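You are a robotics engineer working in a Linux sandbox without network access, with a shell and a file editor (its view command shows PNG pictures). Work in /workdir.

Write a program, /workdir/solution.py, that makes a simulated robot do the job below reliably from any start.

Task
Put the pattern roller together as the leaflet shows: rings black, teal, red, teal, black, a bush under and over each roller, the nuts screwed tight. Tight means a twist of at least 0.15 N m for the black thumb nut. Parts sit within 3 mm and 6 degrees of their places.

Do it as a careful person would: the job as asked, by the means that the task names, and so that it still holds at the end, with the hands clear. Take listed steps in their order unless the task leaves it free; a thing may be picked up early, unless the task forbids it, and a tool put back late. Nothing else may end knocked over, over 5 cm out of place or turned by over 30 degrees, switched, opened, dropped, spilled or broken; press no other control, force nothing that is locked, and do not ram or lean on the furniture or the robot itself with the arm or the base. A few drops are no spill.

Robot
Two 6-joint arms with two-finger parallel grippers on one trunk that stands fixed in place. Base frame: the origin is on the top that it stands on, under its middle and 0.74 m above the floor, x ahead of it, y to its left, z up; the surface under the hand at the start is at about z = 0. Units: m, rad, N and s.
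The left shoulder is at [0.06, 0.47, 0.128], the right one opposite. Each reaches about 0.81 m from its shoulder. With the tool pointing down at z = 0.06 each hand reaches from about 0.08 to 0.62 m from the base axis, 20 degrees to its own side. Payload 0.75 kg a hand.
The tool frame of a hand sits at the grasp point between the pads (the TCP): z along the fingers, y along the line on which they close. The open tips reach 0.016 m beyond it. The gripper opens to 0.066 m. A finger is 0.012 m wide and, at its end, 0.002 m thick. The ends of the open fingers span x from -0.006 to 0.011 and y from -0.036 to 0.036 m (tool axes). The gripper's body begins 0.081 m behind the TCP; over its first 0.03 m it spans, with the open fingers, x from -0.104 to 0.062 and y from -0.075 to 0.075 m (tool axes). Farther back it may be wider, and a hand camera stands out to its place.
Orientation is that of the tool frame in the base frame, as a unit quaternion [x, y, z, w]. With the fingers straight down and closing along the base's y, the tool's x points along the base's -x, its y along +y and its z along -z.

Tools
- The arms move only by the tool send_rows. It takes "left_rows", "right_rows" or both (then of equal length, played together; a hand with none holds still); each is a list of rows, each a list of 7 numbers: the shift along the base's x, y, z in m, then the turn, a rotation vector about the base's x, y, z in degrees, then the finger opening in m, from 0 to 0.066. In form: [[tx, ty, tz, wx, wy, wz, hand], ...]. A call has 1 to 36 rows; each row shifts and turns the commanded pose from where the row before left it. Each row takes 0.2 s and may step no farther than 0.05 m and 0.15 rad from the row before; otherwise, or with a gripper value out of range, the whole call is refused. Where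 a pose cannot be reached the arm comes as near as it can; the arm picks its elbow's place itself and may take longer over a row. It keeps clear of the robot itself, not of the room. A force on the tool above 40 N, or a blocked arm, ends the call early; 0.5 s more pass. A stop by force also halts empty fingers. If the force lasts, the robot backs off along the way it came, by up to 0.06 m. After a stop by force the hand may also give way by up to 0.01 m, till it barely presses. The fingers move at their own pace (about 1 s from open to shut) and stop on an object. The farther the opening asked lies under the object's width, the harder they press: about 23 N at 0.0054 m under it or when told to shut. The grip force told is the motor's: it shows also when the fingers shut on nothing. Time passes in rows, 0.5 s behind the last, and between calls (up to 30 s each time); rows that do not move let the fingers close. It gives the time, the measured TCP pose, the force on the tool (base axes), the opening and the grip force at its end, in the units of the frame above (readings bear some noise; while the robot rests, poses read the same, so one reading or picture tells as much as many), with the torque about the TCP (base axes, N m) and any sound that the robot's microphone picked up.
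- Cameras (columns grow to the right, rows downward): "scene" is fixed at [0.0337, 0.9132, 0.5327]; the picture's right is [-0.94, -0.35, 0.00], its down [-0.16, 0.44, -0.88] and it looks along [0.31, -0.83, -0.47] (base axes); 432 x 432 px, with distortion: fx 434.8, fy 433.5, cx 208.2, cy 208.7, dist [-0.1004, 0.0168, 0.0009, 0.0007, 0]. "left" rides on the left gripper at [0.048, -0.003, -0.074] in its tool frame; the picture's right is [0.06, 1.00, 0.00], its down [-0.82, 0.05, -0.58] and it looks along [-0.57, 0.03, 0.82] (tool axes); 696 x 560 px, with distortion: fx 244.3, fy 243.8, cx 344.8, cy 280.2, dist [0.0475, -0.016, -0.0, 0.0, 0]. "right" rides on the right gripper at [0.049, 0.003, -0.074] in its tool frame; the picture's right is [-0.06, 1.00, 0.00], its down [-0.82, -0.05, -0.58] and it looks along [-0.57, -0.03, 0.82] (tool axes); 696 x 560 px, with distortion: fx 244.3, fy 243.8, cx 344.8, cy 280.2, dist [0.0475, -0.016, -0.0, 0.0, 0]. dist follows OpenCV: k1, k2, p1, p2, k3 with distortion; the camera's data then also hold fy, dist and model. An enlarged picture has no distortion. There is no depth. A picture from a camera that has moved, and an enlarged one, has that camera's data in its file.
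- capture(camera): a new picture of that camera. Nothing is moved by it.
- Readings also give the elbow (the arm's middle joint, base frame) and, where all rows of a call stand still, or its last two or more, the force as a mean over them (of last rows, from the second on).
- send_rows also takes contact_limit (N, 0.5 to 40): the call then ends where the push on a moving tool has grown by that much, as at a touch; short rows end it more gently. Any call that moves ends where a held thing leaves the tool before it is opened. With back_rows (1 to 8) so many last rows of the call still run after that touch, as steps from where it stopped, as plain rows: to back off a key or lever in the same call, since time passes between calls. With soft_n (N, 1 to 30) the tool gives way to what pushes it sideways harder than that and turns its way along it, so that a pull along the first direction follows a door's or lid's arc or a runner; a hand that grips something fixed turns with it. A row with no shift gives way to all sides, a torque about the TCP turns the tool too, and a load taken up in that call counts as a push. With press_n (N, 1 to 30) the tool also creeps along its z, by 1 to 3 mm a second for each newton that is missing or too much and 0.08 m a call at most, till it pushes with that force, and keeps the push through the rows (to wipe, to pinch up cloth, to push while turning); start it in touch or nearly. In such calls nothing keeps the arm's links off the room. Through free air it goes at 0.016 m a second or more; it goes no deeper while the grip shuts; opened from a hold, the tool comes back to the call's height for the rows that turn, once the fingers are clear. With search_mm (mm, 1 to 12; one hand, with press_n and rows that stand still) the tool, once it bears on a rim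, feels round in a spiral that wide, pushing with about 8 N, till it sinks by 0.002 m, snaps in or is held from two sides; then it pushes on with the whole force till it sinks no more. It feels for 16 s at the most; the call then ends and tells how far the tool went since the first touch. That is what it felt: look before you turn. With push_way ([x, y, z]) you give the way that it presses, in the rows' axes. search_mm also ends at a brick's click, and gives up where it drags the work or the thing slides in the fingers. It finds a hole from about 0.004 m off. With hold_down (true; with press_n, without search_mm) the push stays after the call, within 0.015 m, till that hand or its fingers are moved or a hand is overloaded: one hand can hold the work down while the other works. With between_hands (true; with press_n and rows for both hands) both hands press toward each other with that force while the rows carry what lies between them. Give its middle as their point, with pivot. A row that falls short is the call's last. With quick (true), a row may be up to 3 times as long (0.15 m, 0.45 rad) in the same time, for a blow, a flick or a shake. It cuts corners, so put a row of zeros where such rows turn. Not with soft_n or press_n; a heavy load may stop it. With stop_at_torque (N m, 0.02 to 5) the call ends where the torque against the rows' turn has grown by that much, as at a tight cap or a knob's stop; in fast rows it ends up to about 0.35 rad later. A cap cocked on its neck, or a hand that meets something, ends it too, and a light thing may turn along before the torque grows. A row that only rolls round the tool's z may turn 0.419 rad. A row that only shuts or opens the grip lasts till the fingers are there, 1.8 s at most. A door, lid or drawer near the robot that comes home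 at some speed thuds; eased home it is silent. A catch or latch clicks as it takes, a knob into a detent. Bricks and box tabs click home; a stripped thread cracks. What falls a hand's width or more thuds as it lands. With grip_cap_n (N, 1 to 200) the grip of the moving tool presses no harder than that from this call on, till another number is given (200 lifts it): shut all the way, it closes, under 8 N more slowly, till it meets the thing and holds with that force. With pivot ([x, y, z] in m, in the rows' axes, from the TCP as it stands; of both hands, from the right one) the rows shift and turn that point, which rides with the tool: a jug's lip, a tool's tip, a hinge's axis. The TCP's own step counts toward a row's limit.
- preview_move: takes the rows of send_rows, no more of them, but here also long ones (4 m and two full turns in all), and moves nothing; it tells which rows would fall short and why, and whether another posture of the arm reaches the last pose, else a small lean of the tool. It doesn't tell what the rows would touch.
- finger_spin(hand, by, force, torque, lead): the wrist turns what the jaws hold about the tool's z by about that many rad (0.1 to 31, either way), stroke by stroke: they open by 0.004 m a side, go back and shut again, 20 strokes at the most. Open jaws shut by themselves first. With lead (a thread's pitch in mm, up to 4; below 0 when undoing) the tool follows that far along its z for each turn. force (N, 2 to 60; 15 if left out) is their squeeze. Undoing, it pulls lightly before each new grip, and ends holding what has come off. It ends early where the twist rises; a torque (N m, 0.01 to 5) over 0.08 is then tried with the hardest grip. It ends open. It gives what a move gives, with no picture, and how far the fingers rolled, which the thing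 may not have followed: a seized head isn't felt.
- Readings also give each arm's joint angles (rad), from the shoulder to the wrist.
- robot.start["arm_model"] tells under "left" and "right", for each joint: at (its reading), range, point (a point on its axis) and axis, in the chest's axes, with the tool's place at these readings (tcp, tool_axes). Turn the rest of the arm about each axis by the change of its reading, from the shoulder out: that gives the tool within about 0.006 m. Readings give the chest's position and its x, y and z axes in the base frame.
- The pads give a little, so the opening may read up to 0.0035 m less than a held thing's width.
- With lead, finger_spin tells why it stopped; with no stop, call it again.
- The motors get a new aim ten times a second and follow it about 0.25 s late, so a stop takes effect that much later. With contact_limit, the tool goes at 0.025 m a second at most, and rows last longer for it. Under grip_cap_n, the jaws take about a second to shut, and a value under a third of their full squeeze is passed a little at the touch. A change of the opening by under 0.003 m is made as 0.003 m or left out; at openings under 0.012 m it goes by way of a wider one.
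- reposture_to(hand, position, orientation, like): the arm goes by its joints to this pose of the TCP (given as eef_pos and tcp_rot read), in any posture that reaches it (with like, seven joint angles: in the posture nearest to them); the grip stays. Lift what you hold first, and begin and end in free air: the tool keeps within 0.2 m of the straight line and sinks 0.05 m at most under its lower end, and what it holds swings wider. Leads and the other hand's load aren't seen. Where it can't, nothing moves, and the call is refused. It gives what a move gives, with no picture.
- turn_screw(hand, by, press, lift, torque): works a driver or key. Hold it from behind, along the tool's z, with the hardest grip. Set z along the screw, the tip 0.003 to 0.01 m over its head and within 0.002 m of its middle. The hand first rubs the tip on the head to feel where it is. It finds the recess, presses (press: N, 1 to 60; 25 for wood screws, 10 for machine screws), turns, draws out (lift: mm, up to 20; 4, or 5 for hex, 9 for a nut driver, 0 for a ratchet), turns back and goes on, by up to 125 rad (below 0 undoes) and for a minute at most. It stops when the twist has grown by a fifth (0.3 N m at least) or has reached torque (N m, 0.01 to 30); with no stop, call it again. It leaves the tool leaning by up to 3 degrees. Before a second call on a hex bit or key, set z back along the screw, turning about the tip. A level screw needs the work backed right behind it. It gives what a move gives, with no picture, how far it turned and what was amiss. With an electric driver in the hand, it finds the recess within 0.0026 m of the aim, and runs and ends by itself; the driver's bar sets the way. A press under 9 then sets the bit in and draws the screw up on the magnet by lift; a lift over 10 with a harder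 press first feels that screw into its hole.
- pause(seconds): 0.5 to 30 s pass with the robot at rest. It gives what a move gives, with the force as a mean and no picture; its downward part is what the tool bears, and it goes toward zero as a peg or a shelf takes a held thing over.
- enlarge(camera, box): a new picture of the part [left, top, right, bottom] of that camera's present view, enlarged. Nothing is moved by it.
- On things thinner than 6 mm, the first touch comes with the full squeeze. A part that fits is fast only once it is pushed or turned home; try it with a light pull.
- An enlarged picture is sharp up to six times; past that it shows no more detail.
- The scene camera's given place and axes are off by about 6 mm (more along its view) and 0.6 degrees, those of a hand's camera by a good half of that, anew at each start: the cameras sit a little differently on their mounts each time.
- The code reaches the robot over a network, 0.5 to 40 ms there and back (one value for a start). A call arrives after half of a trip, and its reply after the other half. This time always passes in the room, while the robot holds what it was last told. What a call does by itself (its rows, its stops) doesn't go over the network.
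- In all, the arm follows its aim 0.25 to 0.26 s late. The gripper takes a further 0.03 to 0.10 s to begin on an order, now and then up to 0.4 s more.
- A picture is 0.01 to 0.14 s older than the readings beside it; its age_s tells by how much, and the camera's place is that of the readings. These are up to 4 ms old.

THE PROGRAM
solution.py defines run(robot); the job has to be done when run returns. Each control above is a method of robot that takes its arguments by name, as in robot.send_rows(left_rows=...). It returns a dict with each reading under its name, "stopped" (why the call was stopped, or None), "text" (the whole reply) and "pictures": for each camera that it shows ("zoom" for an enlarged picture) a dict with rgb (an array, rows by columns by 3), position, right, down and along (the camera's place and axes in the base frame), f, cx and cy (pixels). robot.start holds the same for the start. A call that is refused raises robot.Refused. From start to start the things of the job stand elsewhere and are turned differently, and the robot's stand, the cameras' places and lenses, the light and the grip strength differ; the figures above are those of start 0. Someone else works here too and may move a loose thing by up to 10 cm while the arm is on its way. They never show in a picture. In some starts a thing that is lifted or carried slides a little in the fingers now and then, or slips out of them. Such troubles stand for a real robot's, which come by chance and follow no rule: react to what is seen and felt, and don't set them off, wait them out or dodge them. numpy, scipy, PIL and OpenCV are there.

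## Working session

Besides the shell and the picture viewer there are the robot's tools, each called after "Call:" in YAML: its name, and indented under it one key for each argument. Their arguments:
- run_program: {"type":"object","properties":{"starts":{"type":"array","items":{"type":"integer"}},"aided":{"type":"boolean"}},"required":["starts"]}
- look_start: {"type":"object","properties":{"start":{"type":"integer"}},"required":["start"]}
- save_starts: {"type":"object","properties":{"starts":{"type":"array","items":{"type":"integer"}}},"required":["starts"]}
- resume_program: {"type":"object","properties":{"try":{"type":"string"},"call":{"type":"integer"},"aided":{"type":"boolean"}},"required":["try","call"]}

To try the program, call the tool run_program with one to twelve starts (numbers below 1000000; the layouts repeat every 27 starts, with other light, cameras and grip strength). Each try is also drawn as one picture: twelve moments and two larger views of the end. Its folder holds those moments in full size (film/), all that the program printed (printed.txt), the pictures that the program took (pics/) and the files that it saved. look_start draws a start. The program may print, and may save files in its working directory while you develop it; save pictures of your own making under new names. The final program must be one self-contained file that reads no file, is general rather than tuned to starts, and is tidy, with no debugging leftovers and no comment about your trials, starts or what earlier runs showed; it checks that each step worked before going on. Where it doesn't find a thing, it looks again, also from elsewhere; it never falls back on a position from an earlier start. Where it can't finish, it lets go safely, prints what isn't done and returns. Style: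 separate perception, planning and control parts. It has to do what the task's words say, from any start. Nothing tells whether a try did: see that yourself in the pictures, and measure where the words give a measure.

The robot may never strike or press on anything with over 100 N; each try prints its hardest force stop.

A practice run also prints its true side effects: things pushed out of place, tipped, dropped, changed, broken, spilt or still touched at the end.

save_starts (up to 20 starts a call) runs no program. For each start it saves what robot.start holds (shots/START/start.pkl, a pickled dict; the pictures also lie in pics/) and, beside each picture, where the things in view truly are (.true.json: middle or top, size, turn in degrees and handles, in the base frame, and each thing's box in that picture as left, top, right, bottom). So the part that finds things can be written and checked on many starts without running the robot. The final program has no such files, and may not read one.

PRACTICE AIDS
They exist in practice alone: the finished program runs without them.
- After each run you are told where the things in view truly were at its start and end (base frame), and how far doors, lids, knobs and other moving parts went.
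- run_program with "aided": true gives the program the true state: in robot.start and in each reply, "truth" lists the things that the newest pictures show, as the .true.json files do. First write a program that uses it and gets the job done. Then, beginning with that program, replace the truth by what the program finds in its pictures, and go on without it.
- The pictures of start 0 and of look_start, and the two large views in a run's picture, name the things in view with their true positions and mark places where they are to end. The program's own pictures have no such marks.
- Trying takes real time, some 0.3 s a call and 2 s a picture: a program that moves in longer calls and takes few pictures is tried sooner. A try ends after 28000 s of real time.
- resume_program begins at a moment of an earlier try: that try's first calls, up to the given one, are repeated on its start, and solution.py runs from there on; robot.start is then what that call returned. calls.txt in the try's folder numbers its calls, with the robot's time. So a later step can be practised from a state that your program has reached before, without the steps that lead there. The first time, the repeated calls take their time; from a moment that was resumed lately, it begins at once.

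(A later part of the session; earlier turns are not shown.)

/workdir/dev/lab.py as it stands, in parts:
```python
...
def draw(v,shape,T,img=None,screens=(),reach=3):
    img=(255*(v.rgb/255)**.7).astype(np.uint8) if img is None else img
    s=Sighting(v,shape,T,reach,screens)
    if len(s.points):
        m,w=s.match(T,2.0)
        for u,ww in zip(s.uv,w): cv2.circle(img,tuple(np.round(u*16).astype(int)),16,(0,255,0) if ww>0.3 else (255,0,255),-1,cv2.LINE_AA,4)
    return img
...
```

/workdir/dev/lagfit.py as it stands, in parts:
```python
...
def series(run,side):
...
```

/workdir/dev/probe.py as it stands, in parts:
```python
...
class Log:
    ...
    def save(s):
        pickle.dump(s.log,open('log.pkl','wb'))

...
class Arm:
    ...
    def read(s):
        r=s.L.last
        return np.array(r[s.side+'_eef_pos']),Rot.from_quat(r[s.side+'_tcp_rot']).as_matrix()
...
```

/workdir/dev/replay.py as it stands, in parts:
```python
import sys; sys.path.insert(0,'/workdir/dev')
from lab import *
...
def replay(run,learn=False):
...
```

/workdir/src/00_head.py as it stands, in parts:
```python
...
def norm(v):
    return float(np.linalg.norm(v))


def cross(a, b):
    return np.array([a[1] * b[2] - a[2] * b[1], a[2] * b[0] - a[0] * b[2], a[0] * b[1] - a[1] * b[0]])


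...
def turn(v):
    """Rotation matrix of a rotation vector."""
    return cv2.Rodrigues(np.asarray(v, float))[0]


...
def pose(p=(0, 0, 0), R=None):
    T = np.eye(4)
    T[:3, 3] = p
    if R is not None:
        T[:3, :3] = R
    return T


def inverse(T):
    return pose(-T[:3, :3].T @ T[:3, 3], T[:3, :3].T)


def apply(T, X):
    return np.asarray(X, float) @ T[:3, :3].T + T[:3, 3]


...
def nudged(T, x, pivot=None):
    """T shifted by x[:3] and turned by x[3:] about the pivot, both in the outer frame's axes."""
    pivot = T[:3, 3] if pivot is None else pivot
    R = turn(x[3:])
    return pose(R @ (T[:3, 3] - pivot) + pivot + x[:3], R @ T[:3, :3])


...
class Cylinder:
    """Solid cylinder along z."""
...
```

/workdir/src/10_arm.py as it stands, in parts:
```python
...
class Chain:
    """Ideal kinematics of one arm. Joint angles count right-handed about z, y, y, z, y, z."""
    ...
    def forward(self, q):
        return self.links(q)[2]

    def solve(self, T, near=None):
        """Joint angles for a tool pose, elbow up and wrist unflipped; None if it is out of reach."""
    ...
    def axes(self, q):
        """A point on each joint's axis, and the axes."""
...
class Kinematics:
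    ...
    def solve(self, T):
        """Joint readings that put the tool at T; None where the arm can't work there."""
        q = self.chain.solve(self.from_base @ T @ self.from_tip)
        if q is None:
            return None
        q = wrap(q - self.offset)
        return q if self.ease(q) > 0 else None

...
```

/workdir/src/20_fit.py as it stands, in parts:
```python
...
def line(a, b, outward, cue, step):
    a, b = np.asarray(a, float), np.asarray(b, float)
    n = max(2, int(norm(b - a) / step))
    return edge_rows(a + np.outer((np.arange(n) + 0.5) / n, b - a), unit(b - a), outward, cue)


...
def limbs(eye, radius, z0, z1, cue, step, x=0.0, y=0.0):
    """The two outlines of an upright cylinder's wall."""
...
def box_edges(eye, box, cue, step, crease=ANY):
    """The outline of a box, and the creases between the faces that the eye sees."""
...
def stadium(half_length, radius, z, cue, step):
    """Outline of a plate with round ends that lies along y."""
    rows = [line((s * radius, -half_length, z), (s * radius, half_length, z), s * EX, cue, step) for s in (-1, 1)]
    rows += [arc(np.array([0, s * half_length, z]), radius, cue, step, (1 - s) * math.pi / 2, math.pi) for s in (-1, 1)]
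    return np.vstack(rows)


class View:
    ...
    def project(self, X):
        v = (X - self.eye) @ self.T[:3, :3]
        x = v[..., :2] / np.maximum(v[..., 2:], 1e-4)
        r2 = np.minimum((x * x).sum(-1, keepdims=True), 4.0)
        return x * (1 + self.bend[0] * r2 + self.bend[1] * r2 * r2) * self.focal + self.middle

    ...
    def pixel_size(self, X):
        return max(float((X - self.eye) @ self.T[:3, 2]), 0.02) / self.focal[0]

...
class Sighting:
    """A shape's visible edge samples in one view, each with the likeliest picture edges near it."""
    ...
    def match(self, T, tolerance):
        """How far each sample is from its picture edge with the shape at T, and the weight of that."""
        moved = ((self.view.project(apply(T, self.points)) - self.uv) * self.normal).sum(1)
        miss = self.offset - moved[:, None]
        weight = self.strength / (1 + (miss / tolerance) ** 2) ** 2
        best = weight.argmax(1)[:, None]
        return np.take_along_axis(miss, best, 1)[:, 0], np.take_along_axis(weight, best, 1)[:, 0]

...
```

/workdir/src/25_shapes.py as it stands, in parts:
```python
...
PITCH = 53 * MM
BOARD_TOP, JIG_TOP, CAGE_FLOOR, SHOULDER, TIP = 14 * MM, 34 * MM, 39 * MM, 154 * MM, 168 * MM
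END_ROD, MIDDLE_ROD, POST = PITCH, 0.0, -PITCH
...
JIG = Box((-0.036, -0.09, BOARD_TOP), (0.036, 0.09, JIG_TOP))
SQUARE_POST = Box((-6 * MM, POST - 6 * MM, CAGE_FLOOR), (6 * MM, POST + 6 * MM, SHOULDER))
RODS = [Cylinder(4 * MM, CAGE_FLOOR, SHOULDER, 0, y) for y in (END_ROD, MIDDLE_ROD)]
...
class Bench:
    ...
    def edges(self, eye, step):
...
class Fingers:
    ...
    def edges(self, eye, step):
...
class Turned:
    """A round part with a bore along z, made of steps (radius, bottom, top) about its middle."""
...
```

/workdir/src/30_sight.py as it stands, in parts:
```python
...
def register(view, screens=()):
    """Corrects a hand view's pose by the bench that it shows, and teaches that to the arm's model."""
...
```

View /workdir/pics/m.png

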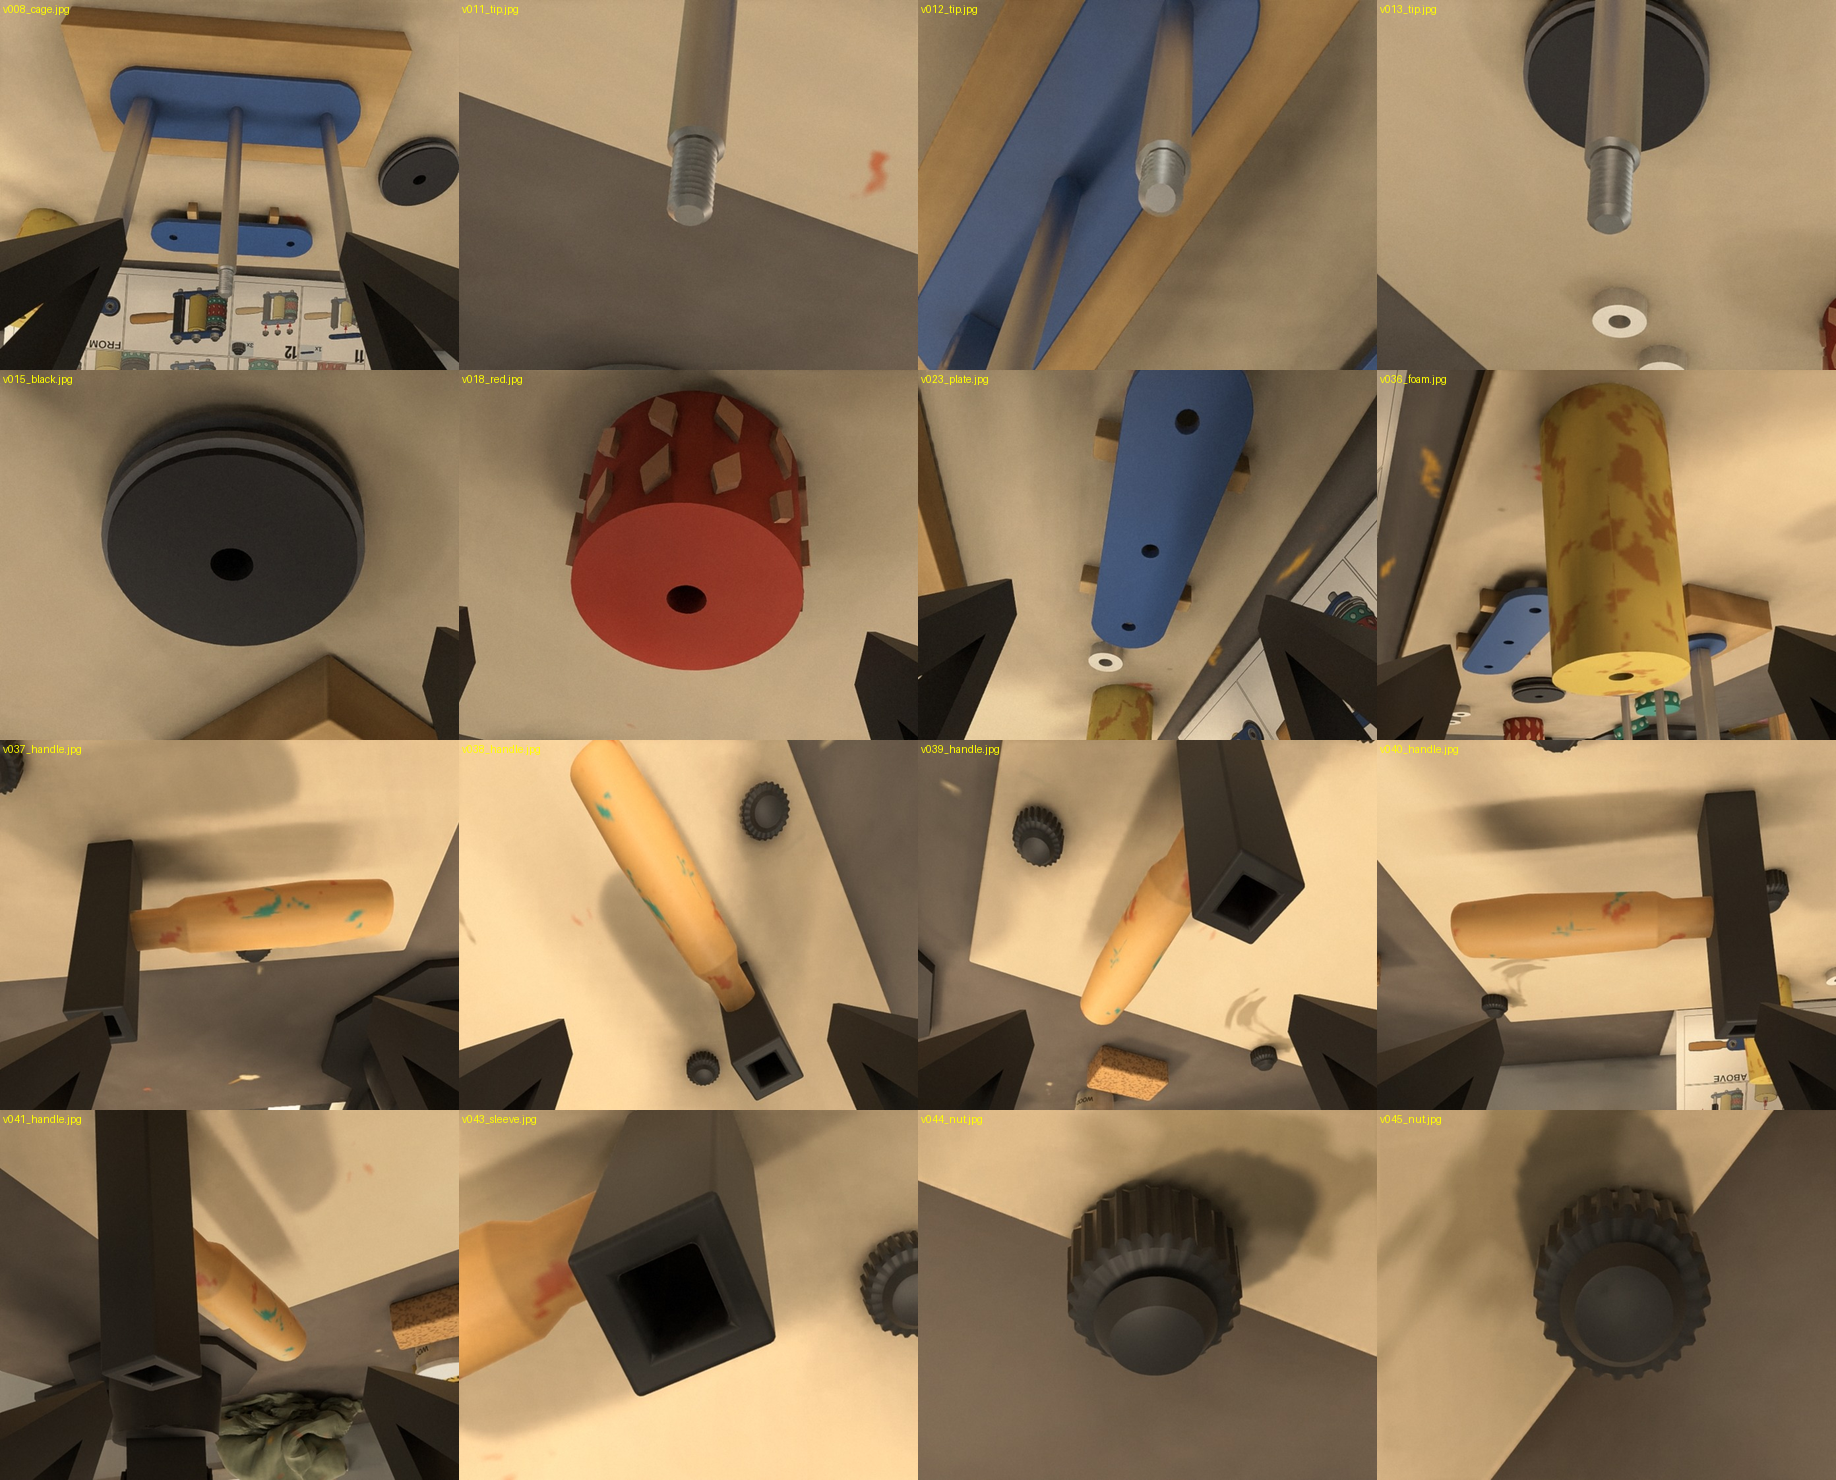

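```bash
cd /workdir; cat > dev/dims.py <<'E'
import sys; sys.path.insert(0,'/workdir/dev')
from replay import *
from scipy.optimize import least_squares
from scipy.spatial import cKDTree
np.set_printoptions(precision=2)
def fitdims(views,make,g,T,free=(.001,.003),Tprior=(.002,.01),reaches=(16,9,5,3,3),gsd=3,screens=()):
    names=list(g); x0=np.array([g[k] for k in names],float); n=len(x0); x=np.r_[x0,np.zeros(6+6*len(views))]
    def parts(x):
        sh=make(dict(zip(names,x[:n]))); Tc=nudged(T,x[n:n+6]*1e-3)
        return sh,[nudged(Tc,x[n+6+6*i:n+12+6*i]*1e-3,v.eye) for i,v in enumerate(views)]
    for reach in reaches:
        sh,Ts=parts(x); M=[]
        for v,Tv in zip(views,Ts):
            s=Sighting(v,sh,Tv,reach,screens); m,w=s.match(Tv,max(reach*.5,1.5)); k=w>.1
            eye=apply(inverse(Tv),v.eye); step=sh.spacing*v.pixel_size(Tv[:3,3])
            M.append((s.points[k],(s.uv+m[:,None]*s.normal)[k],s.normal[k],np.sqrt(w[k]),eye,step))
        # motion of each sample per parameter
        D=[]
        for pts,_,_,_,eye,step in M:
            d=np.zeros((n,len(pts),3))
            for j in range(n):
                y=x[:n].copy(); y[j]+=.02; r=make(dict(zip(names,y))).edges(eye,step); i=cKDTree(r[:,:3]).query(pts)[1]
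                e=r[i,:3]-pts; e-=r[i,3:6]*(e*r[i,3:6]).sum(1)[:,None]; e[np.linalg.norm(r[i,:3]-pts,axis=1)>.08e-3]=np.nan; d[j]=e/.02
            D.append(np.nan_to_num(d))
        xa=x[:n].copy()
        def res(x):
            Tc=nudged(T,x[n:n+6]*1e-3); out=[]
            for i,(v,(pts,u,nn,w,_,_),d) in enumerate(zip(views,M,D)):
                Tv=nudged(Tc,x[n+6+6*i:n+12+6*i]*1e-3,v.eye); out.append(((v.project(apply(Tv,pts+np.tensordot(x[:n]-xa,d,1)))-u)*nn).sum(1)*w)
            r=np.concatenate(out); r=np.sign(r)*np.sqrt(2*(np.sqrt(1+r*r)-1))
            return np.r_[r,(x[:n]-x0)/gsd,x[n:n+6]*1e-3/np.repeat(Tprior,3)*3,x[n+6:]*1e-3/np.tile(np.repeat(free,3),len(views))*3]
        o=least_squares(res,x,max_nfev=8); x=o.x
    sd=np.sqrt(np.diag(np.linalg.inv(o.jac.T@o.jac)))*3
    sh,Ts=parts(x); print({k:'%.2f±%.2f'%(a,b) for k,a,b in zip(names,x,sd)},'pose',x[n:n+6],'score',[round(float(Sighting(v,sh,Tv,3,screens).match(Tv,2.)[1].mean()),2) for v,Tv in zip(views,Ts)])
    return [draw(v,sh,Tv,None,screens) for v,Tv in zip(views,Ts)]
def tour_views(run):
    V=list(replay(run)); tags=[l.split()[0] for l in open(glob.glob(f'/workdir/runs/{run}*/out.txt')[0]) if 'cpu' in l]; G={}; k=0; i=0; skip={'left':7,'right':7}
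    while i<len(V):
        if skip[V[i].hand.side]: skip[V[i].hand.side]-=1; G.setdefault('wide',[]).append(V[i]); i+=1; continue
        a,b=V[i],V[i+1]; register(a); b.T=a.T@inverse(a.told)@b.told; G.setdefault(tags[k],[]).append(b); G['wide'].append(a); k+=1; i+=2
    return G
def grid(ims,cols,scale):
    ims=[cv2.resize(m[:560,:696],None,fx=scale,fy=scale,interpolation=cv2.INTER_AREA) for m in ims]; ims=[cv2.copyMakeBorder(m,0,int(560*scale+1)-m.shape[0],0,int(696*scale+1)-m.shape[1],0) for m in ims]
    while len(ims)%cols: ims.append(ims[0]*0)
    Image.fromarray(np.vstack([np.hstack(ims[i:i+cols]) for i in range(0,len(ims),cols)])).save('/workdir/pics/m.png')
class Made:
    spacing=5; contrast=.08
    def __init__(s,solids,f): s.solids=solids; s.edges=f
E
cat > /tmp/a.py <<'E'
import sys; sys.path.insert(0,'/workdir/dev')
from dims import *
G=tour_views('014'); ims=[]
def cage(g):
    g={k:v*MM for k,v in g.items()}
    jig=Box((g['jx0'],g['jy0'],BOARD_TOP),(g['jx1'],g['jy1'],g['jz'])); post=Box((-g['pw'],-g['pp']-g['pw'],g['z1']),(g['pw'],-g['pp']+g['pw'],g['sh']))
    rods=[Cylinder(g['r'],g['z1'],g['sh'],0,y) for y in(g['pe'],0)]; studs=[Cylinder(g['rs'],g['sh'],TIP-MM,0,y) for y in(g['pe'],0,-g['pp'])]
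    def f(eye,step):
        r=stadium(g['hl'],g['hw'],g['z1'],BLUE,step); r[((eye-r[:,:3])*r[:,6:9]).sum(1)>0,2]=g['z0']; r[:,1]+=g['yo']
        rows=[r,box_edges(eye,jig,ANY,step,ANY),box_edges(eye,post,ANY,step,ANY)]+[limbs(eye,g['r'],g['z1'],g['sh']-MM,ANY,step,0,y) for y in(g['pe'],0)]
        rows+=[limbs(eye,g['rs'],g['sh']+2*MM,TIP-MM,ANY,step/2,0,y) for y in(g['pe'],0,-g['pp'])]+[arc(np.array([0,y,TIP]),g['rt'],ANY,step/2) for y in(g['pe'],0,-g['pp'])]
        B=Box((g['bx0'],g['by0'],0),(g['bx1'],g['by1'],BOARD_TOP)); c=[B.centre+B.half*(x,y,1) for x,y in((-1,-1),(1,-1),(1,1),(-1,1))]
        rows+=[line(c[i-1],c[i],o,LIGHT,1.5*step) for i,o in enumerate((-EX,-EY,EX,EY))]
        return np.vstack(rows)
    return Made([jig,post,*rods,*studs],f)
g=dict(jx0=-36,jx1=36,jy0=-90,jy1=90,jz=34,pw=6,pp=53,pe=53,sh=154,z1=39,z0=34,r=4,rs=3,rt=2,hl=53,hw=20,yo=0,bx0=-145,bx1=185,by0=-440,by1=400)
W=G['wide'][:14:2]
for v in W: register(v)
m=fitdims(G['cage']+G['tip']+W,cage,g,pose(),Tprior=(1e-5,1e-5),reaches=(10,6,4,3,3)); grid(m[:9],3,.8)
E
time python3 /tmp/a.py
```

```text
{'jx0': '-36.18±0.08', 'jx1': '35.84±0.08', 'jy0': '-90.15±0.22', 'jy1': '90.08±0.19', 'jz': '34.94±0.17', 'pw': '5.65±0.04', 'pp': '53.38±0.12', 'pe': '53.38±0.10', 'sh': '155.71±0.32', 'z1': '39.72±0.21', 'z0': '36.79±0.24', 'r': '4.02±0.02', 'rs': '3.01±0.03', 'rt': '2.02±0.04', 'hl': '53.15±0.15', 'hw': '19.86±0.05', 'yo': '0.03±0.15', 'bx0': '-144.66±0.18', 'bx1': '184.75±0.31', 'by0': '-440.72±1.44', 'by1': '400.02±0.87'} pose [0. 0. 0. 0. 0. 0.] score [0.71, 0.78, 0.7, 0.69, 0.68, 0.77, 0.87, 0.73, 0.82, 0.71, 0.8, 0.74, 0.74, 0.78, 0.7, 0.72]
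real	0m17.004s
user	0m15.132s
sys	0m0.846s
```

View /workdir/pics/m.png

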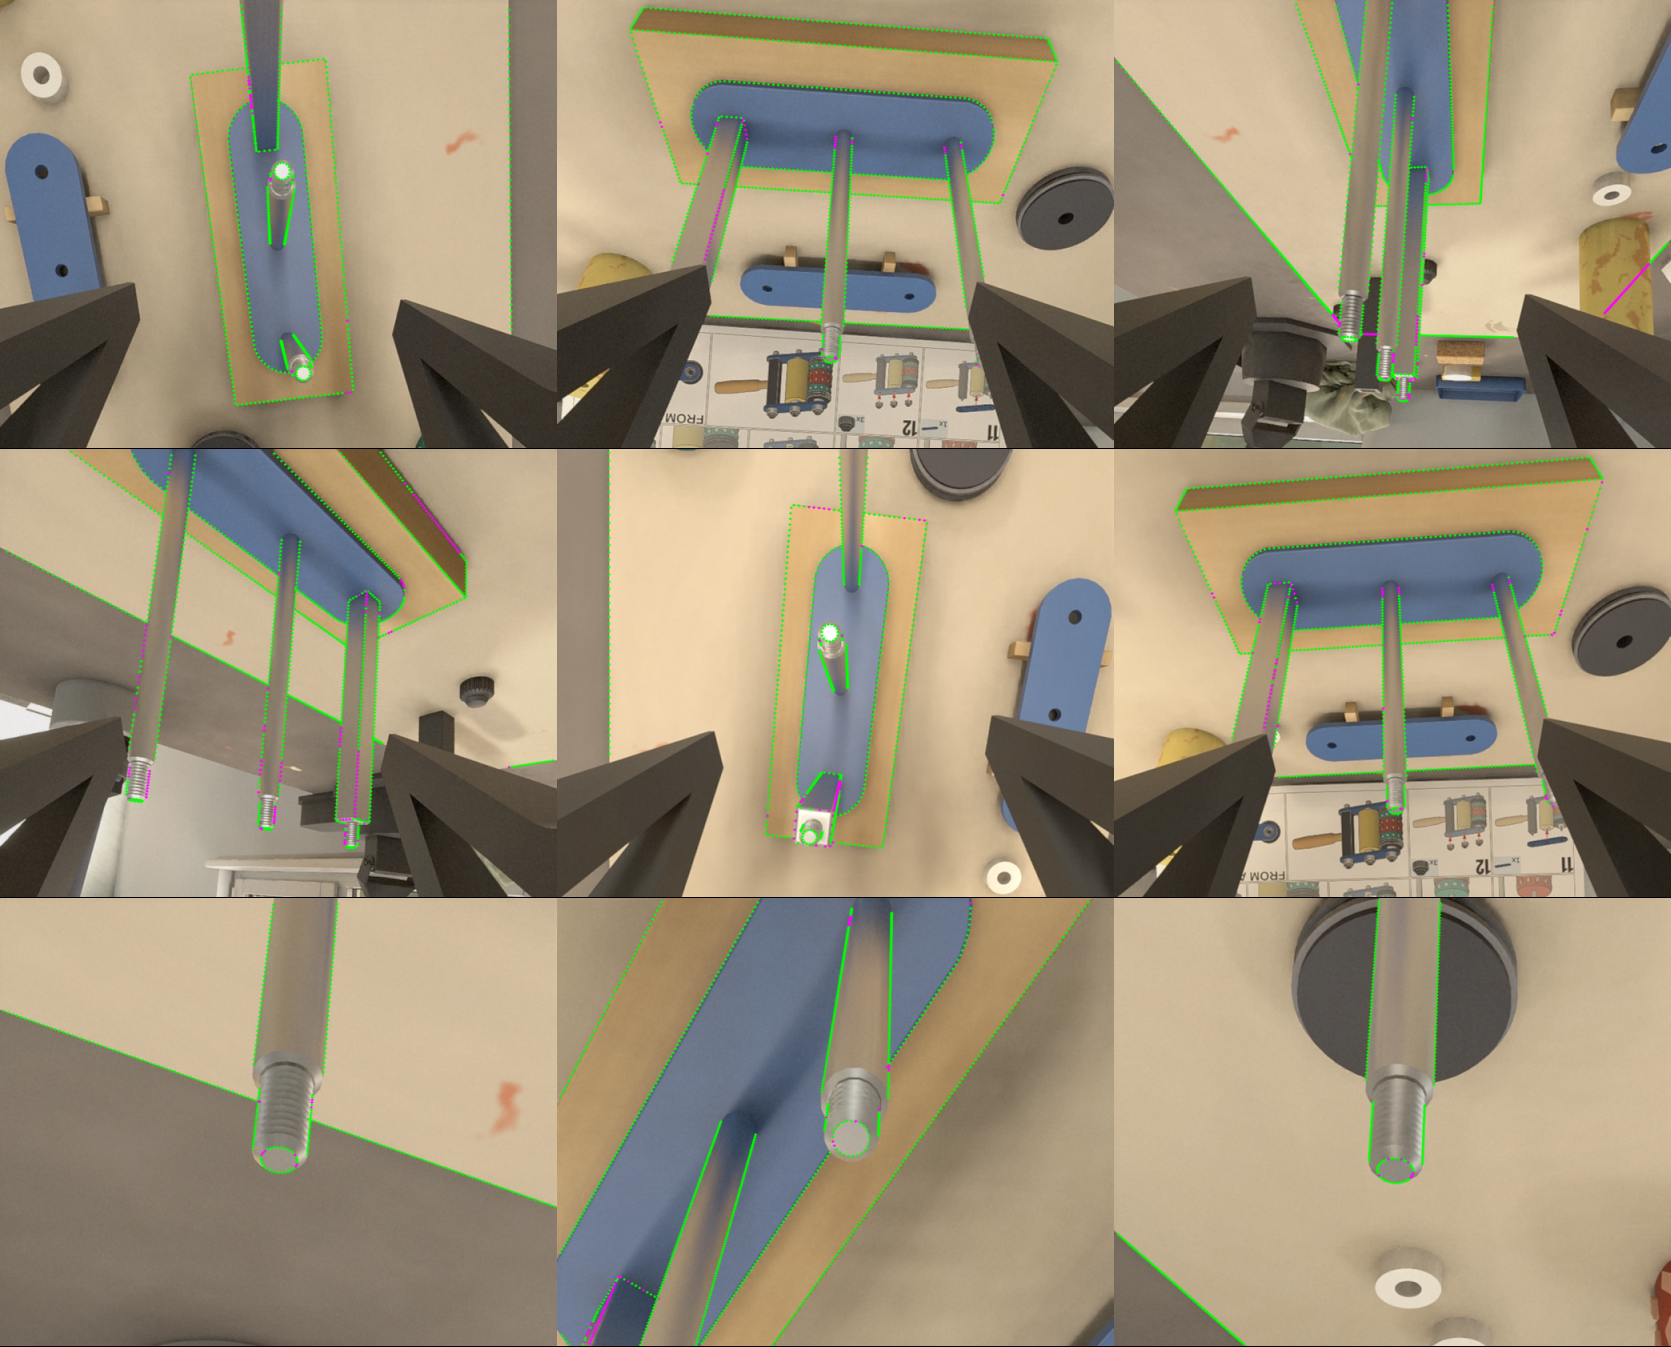

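```bash
cd /workdir; sed -i 's/= 14 \* MM, 34 \* MM, 39 \* MM, 154 \* MM, 168 \* MM/= 14 * MM, 36 * MM, 41 * MM, 156 * MM, 168 * MM/; s/SQUARE_POST = Box((-6 \* MM, POST - 6 \* MM, CAGE_FLOOR), (6 \* MM, POST + 6 \* MM, SHOULDER))/SQUARE_POST = Box((-5.7 * MM, POST - 5.7 * MM, CAGE_FLOOR), (5.7 * MM, POST + 5.7 * MM, SHOULDER))/' src/25_shapes.py
python3 - <<'E'
p='/workdir/dev/dims.py'; s=open(p).read()
s=s.replace("    while i<len(V):\n","    for h in {v.hand for v in V}: h.model.samples=[]\n    for v in V:\n        if not v.zoom: register(v)\n    while i<len(V):\n")
open(p,'w').write(s)
p='/tmp/a.py'; s=open(p).read()
s=s.replace("jz=34,pw=6,pp=53,pe=53,sh=154,z1=39,z0=34","jz=36,pw=5.7,pp=53,pe=53,sh=156,z1=41,z0=36").replace("; grid(m[:9],3,.8)","")
s+='''
def turned(cue):
    def mk(g):
        t=Turned('',[(g['r'],-g['h']/2,g['h']/2)],g['b'],cue,.08,relief=0 if cue==YELLOW else 2); return t
    return mk
for k,cue,c,g in(('black',DARK,[.05,.137,.0205],dict(r=25.5,h=13,b=4.5)),('red',RED,[.011,.298,.032],dict(r=25.5,h=36,b=4.5)),('teal',TEAL,[-.103,.146,.0225],dict(r=25.5,h=17,b=4.5)),('foam',YELLOW,[.139,-.168,.062],dict(r=24,h=96,b=4.5))):
    print(k); ims+=fitdims(G[k],turned(cue),g,pose(c),Tprior=(.0005,.003),gsd=np.array([3,.3,3]))[:2]
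def plate(g):
    g={k:v*MM for k,v in g.items()}
    def f(eye,step):
        r=stadium(g['hl'],g['hw'],g['h']/2,BLUE,step); r[((eye-r[:,:3])*r[:,6:9]).sum(1)>0,2]=-g['h']/2
        return np.vstack([r]+[arc(np.array([0,y*g['p'],g['h']/2]),g['b'],ANY,step/2) for y in(-1,0,1)])
    return Made([],f)
ims+=fitdims(G['plate'],plate,dict(hl=53,hw=20,h=5,p=53,b=3.3),pose([.125,0,.0285]),Tprior=(.0005,.003))[:1]
def handle(g):
    g={k:v*MM for k,v in g.items()}; B=Box((-g['a'],-g['a'],-g['h']/2),(g['a'],g['a'],g['h']/2)); A=pose((0,0,g['dz']),turn(EX*math.pi/2))
    ys=np.array([12,28,38,60,85,110,130])*MM
    def f(eye,step):
        rows=[box_edges(eye,B,DARK,step,ANY)]; c=[np.array([x*g['b'],y*g['b'],g['h']/2]) for x,y in((-1,-1),(1,-1),(1,1),(-1,1))]
        rows+=[line(c[i-1],c[i],o,ANY,step) for i,o in enumerate((-EX,-EY,EX,EY))]; e=apply(inverse(A),eye)
        for i,y in enumerate(ys):
            r=limbs(e,g['r%d'%i],y-2*MM,y+2*MM,ANY,step/3); r[:,:3]=apply(A,r[:,:3]); r[:,3:6]=r[:,3:6]@A[:3,:3].T; r[:,6:9]=r[:,6:9]@A[:3,:3].T; rows.append(r)
        return np.vstack(rows)
    return Made([B],f)
ims+=fitdims(G['handle']+G['sleeve'],handle,dict(a=11,h=115,b=7,dz=0,r0=10,r1=10,r2=13,r3=14,r4=14.5,r5=14,r6=12),pose([-.065,-.255,.0715]),Tprior=(.002,.02),reaches=(24,14,9,5,3,3))[:7:2]
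def nut(g): return Turned('',[(g['r'],-10,g['z1']),(g['c'],g['z1'],g['z2'])],3,DARK,.06,blind=True)
ims+=fitdims(G['nut'],nut,dict(r=11.7,z1=1,c=8,z2=6),pose([.122,-.436,.024]),Tprior=(.001,.003),reaches=(24,14,9,5,3,3))[:3]
grid(ims,4,.66)
'''
open(p,'w').write(s)
E
time python3 /tmp/a.py
```

```text
{'jx0': '-36.12±0.08', 'jx1': '35.79±0.08', 'jy0': '-90.36±0.22', 'jy1': '90.17±0.20', 'jz': '35.56±0.18', 'pw': '5.63±0.04', 'pp': '53.37±0.12', 'pe': '53.31±0.10', 'sh': '156.40±0.33', 'z1': '40.50±0.22', 'z0': '37.43±0.25', 'r': '4.01±0.02', 'rs': '3.01±0.03', 'rt': '2.07±0.07', 'hl': '53.25±0.14', 'hw': '19.81±0.05', 'yo': '-0.03±0.15', 'bx0': '-144.77±0.19', 'bx1': '184.74±0.31', 'by0': '-440.01±1.45', 'by1': '400.10±0.87'} pose [ 0. -0.  0.  0. -0.  0.] score [0.7, 0.77, 0.71, 0.7, 0.68, 0.76, 0.82, 0.73, 0.76, 0.71, 0.8, 0.74, 0.74, 0.77, 0.69, 0.72]
black
{'r': '26.24±0.11', 'h': '11.37±0.18', 'b': '4.51±0.04'} pose [0.07 0.25 0.08 0.41 0.53 0.  ] score [0.84, 0.82, 0.8]
red
{'r': '26.02±0.07', 'h': '36.19±0.19', 'b': '4.47±0.05'} pose [ 0.01  0.08  0.05  0.14  0.62 -0.  ] score [0.78, 0.89, 0.84]
teal
{'r': '26.01±0.08', 'h': '16.90±0.12', 'b': '4.48±0.04'} pose [ 0.06  0.27 -0.24  0.35  0.31  0.  ] score [0.82, 0.88, 0.88]
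foam
{'r': '24.44±0.09', 'h': '96.67±0.37', 'b': '4.39±0.07'} pose [ 0.14 -0.16  0.17  1.34  1.34  0.  ] score [0.77, 0.79, 0.84]
{'hl': '53.24±0.24', 'hw': '19.72±0.11', 'h': '5.02±0.59', 'p': '53.22±0.24', 'b': '3.65±0.06'} pose [ 0.17 -0.1   0.06  2.05  0.01 -0.1 ] score [0.86, 0.86, 0.83]
{'a': '11.62±0.04', 'h': '113.84±0.56', 'b': '6.86±0.06', 'dz': '-0.06±0.21', 'r0': '9.06±0.21', 'r1': '8.94±0.07', 'r2': '12.31±0.10', 'r3': '13.18±0.09', 'r4': '14.11±0.09', 'r5': '13.56±0.15', 'r6': '12.12±0.17'} pose [-0.07 -1.52  0.07 23.17  0.82 -0.47] score [0.72, 0.76, 0.74, 0.69, 0.59, 0.27, 0.26]
{'r': '12.41±0.04', 'z1': '-0.40±0.10', 'c': '8.54±0.04', 'z2': '3.42±0.10'} pose [ 0.12  0.07  1.05 -0.3  -0.33 -0.  ] score [0.38, 0.3, 0.37, 0.38]
real	0m21.601s
user	0m20.574s
sys	0m0.551s
```

View /workdir/pics/m.png

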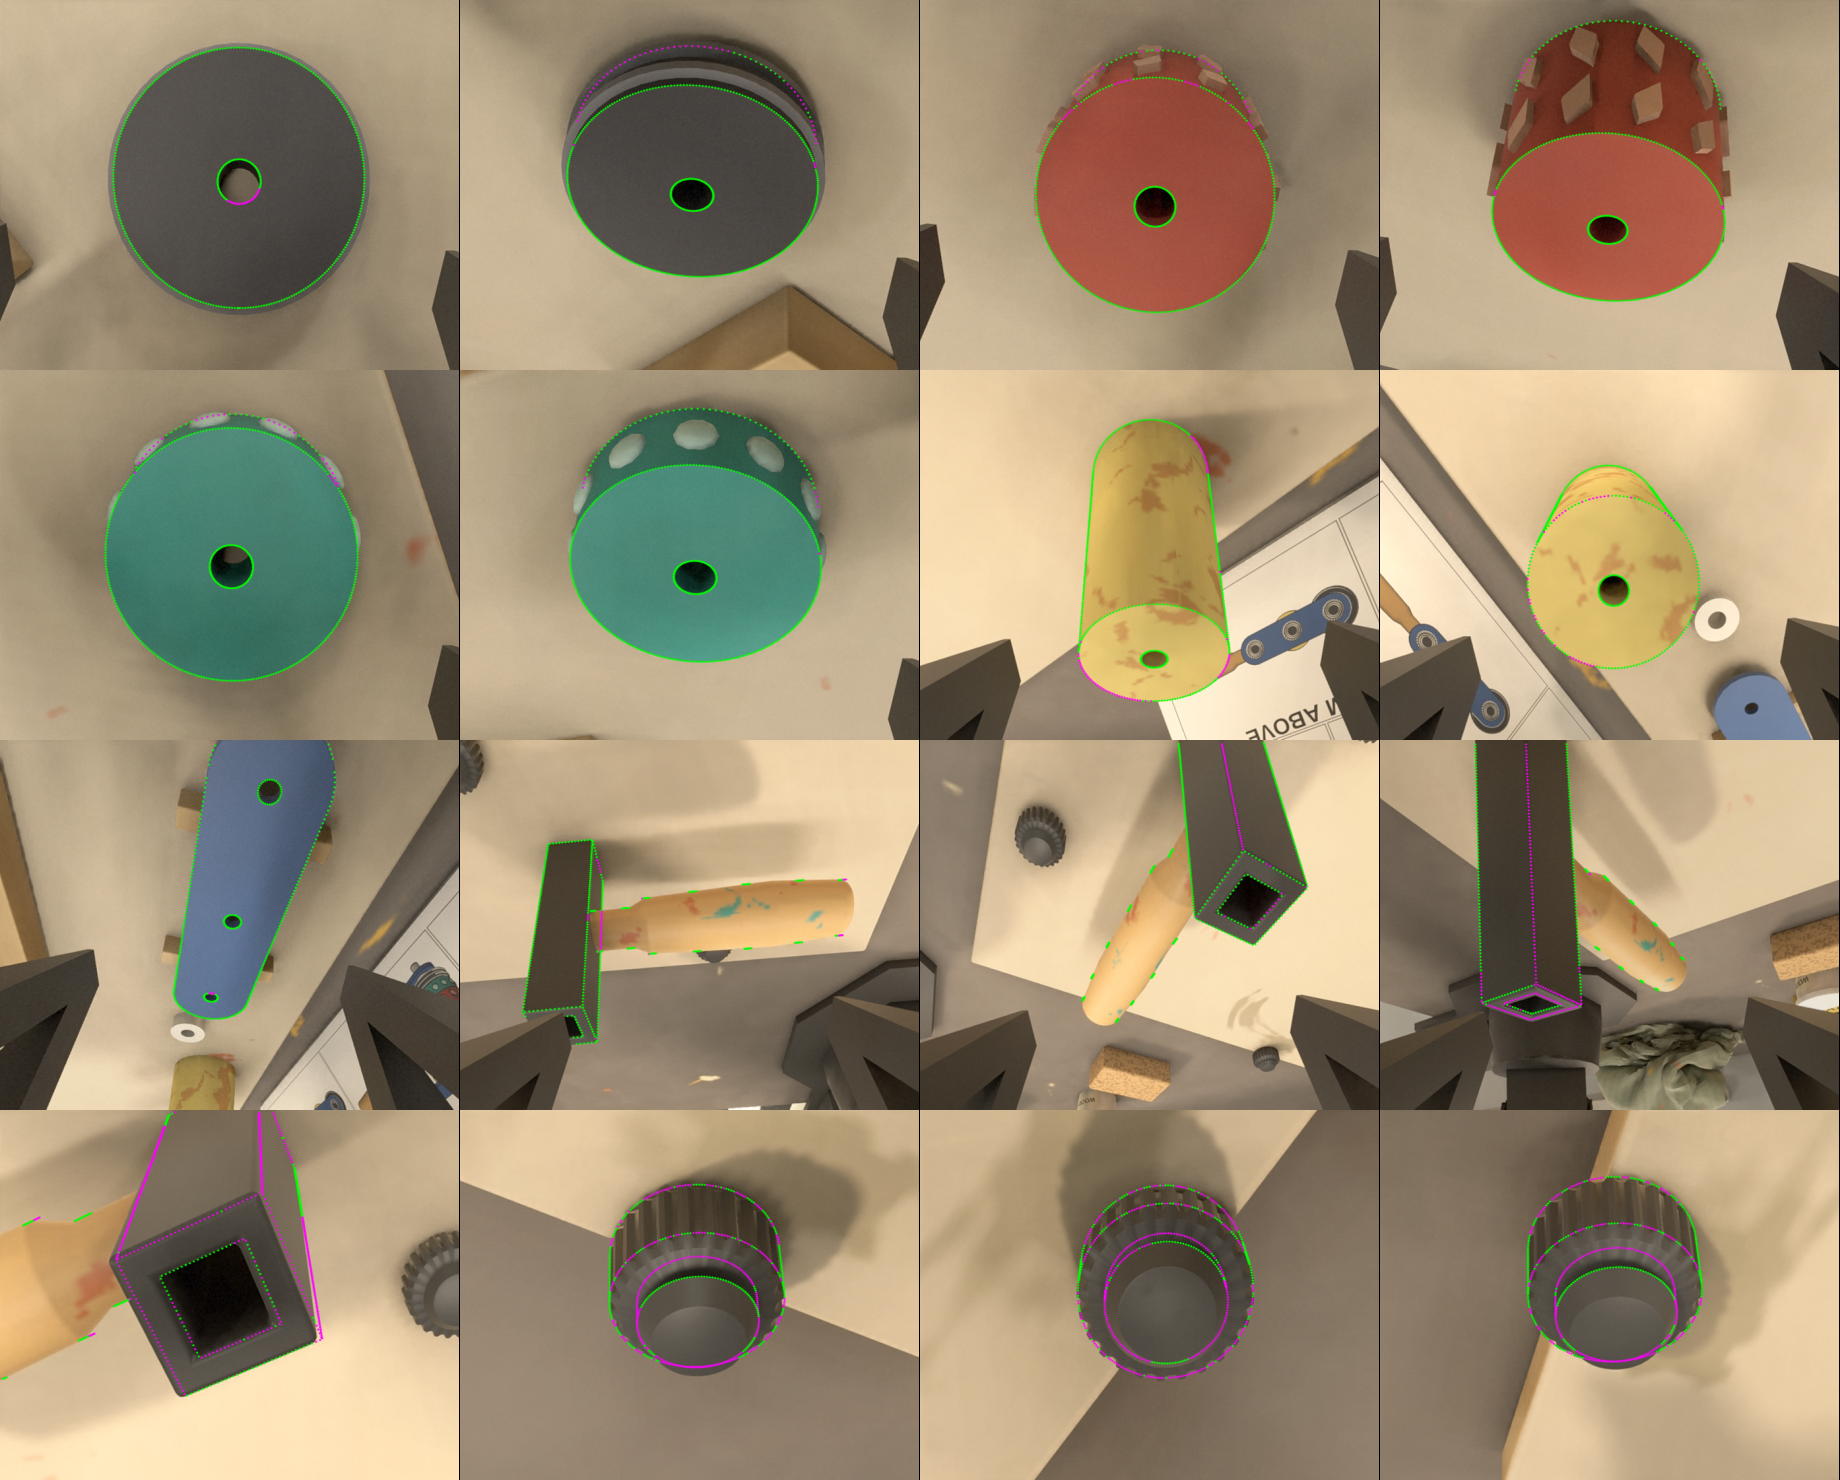

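```bash
cd /workdir
cat > /tmp/a.py <<'E'
import sys; sys.path.insert(0,'/workdir/dev')
from lagfit import *
np.set_printoptions(precision=1)
s=pickle.load(open('shots/2/start.pkl','rb'))
for run,side in(('014_start2','left'),('014_start2','right'),('013_start2','left'),('007_start20','left'),('007_start23','left'),('007_start23','right')):
    S=series(run,side); segs=np.array([x[0] for x in S]); k=0 if '013' in run else np.bincount(segs).argmax(); S=[x for x in S if x[0]==k]
    C=Chain(s['arm_model'][side],np.array([0,0,.128])); rows=[];y=[]
    for _,q,lag,tau,g,way in S:
        P,A=C.axes(q); T=C.forward(q); p=T[:3,3]; J=np.array([np.r_[np.cross(A[j],p-P[j]),A[j]] for j in range(6)]).T
        tg=lambda x,k:np.array([A[j]@np.cross(x-P[j],-EZ)*(j<=k) for j in range(6)])
        gg=tg(p-T[:3,2]*.11,5); gx=tg(p-T[:3,0]*.1,5)-tg(p,5)
        B=np.c_[J@np.diag(np.clip(way/.025,-1,1)),J@np.diag(gg)[:,1:5],J@np.diag(gx)[:,3:],np.eye(6)]
        w=np.r_[1,1,1,.25,.25,.25]; rows.append(B*w[:,None]); y.append(J@lag*w)
    A=np.vstack(rows); y=np.concatenate(y); lam=np.r_[[.1]*6,[.02]*7,[.3]*3,[.15]*3]
    x=np.linalg.solve(A.T@A+np.diag(lam**2),A.T@y); r=(y-A@x).reshape(-1,6)/w
    print(run,side,len(S),'fric',x[:6]*1e3,'grav',x[6:10]*1e3,'gx',x[10:13]*1e3,'off',x[13:]*1e3,'\n    res',r.std(0)*1e3,'raw',np.sqrt(((y.reshape(-1,6)/w)**2).mean(0))*1e3)
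E
python3 /tmp/a.py
```

```text
014_start2 left 28 fric [ 4.6 11.6 10.6  4.3  2.8  8. ] grav [-42.9  -7.  -46.1 -39.1] gx [59.5 53.  -1.8] off [ 2.5 -1.9 -5.8  0.8 -6.2  2.8] 
    res [ 1.1  1.1  1.7 11.6 11.3  6.4] raw [ 2.9  2.4  4.2 18.8 24.6 10.3]
014_start2 right 24 fric [4.  9.2 7.7 0.5 1.4 6.6] grav [-39.5   4.9 -63.6  62.6] gx [103.4  48.3 -16.4] off [ 2.7  2.2 -6.2 -1.9 -3.2 -3.3] 
    res [ 1.6  1.3  0.9 13.9 11.9  7.1] raw [ 2.5  2.3  2.8 18.1 19.5  9.8]
013_start2 left 62 fric [ 6.5 12.7  9.9  3.   4.9  5.9] grav [-72.9  20.5 -98.2  -2.5] gx [ 68.9 111.6 -11. ] off [ 5.1 -3.  -8.9 15.  -2.4 -0.6] 
    res [1.6 1.7 3.7 7.9 6.7 3. ] raw [ 2.2  2.2  5.9  9.7 13.4  4.5]
007_start20 left 18 fric [4.6 6.1 8.3 2.9 2.3 7. ] grav [-24.2 -26.7  -4.6 -59.7] gx [-106.9 -116.3   44.7] off [-0.5  2.2 -5.7 -8.7  2.5 10.9] 
    res [2.  1.1 1.5 6.2 6.2 4. ] raw [ 2.3  2.1  3.5 23.4 14.5 11.3]
007_start23 left 18 fric [ 4.8  7.8 11.2  3.8  4.1  6. ] grav [-25.  -32.4 -27.6 -18.1] gx [-100.3  -91.7   -2.8] off [-2.7  1.3 -6.4 -7.6  0.8  3.2] 
    res [1.8 1.6 1.6 5.9 5.2 3.4] raw [ 4.2  2.3  4.2 22.1 15.6  6.3]
007_start23 right 14 fric [7.7 6.5 6.4 5.2 2.3 5.3] grav [-30.2  14.8 -80.9  43.3] gx [139.3 110.1 -38.9] off [ 1.9  0.4 -4.5  3.7 -9.5  7.3] 
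    res [1.4 1.6 1.9 7.  8.2 5.4] raw [ 2.   1.8  3.2 16.9 16.3 14.9]
```

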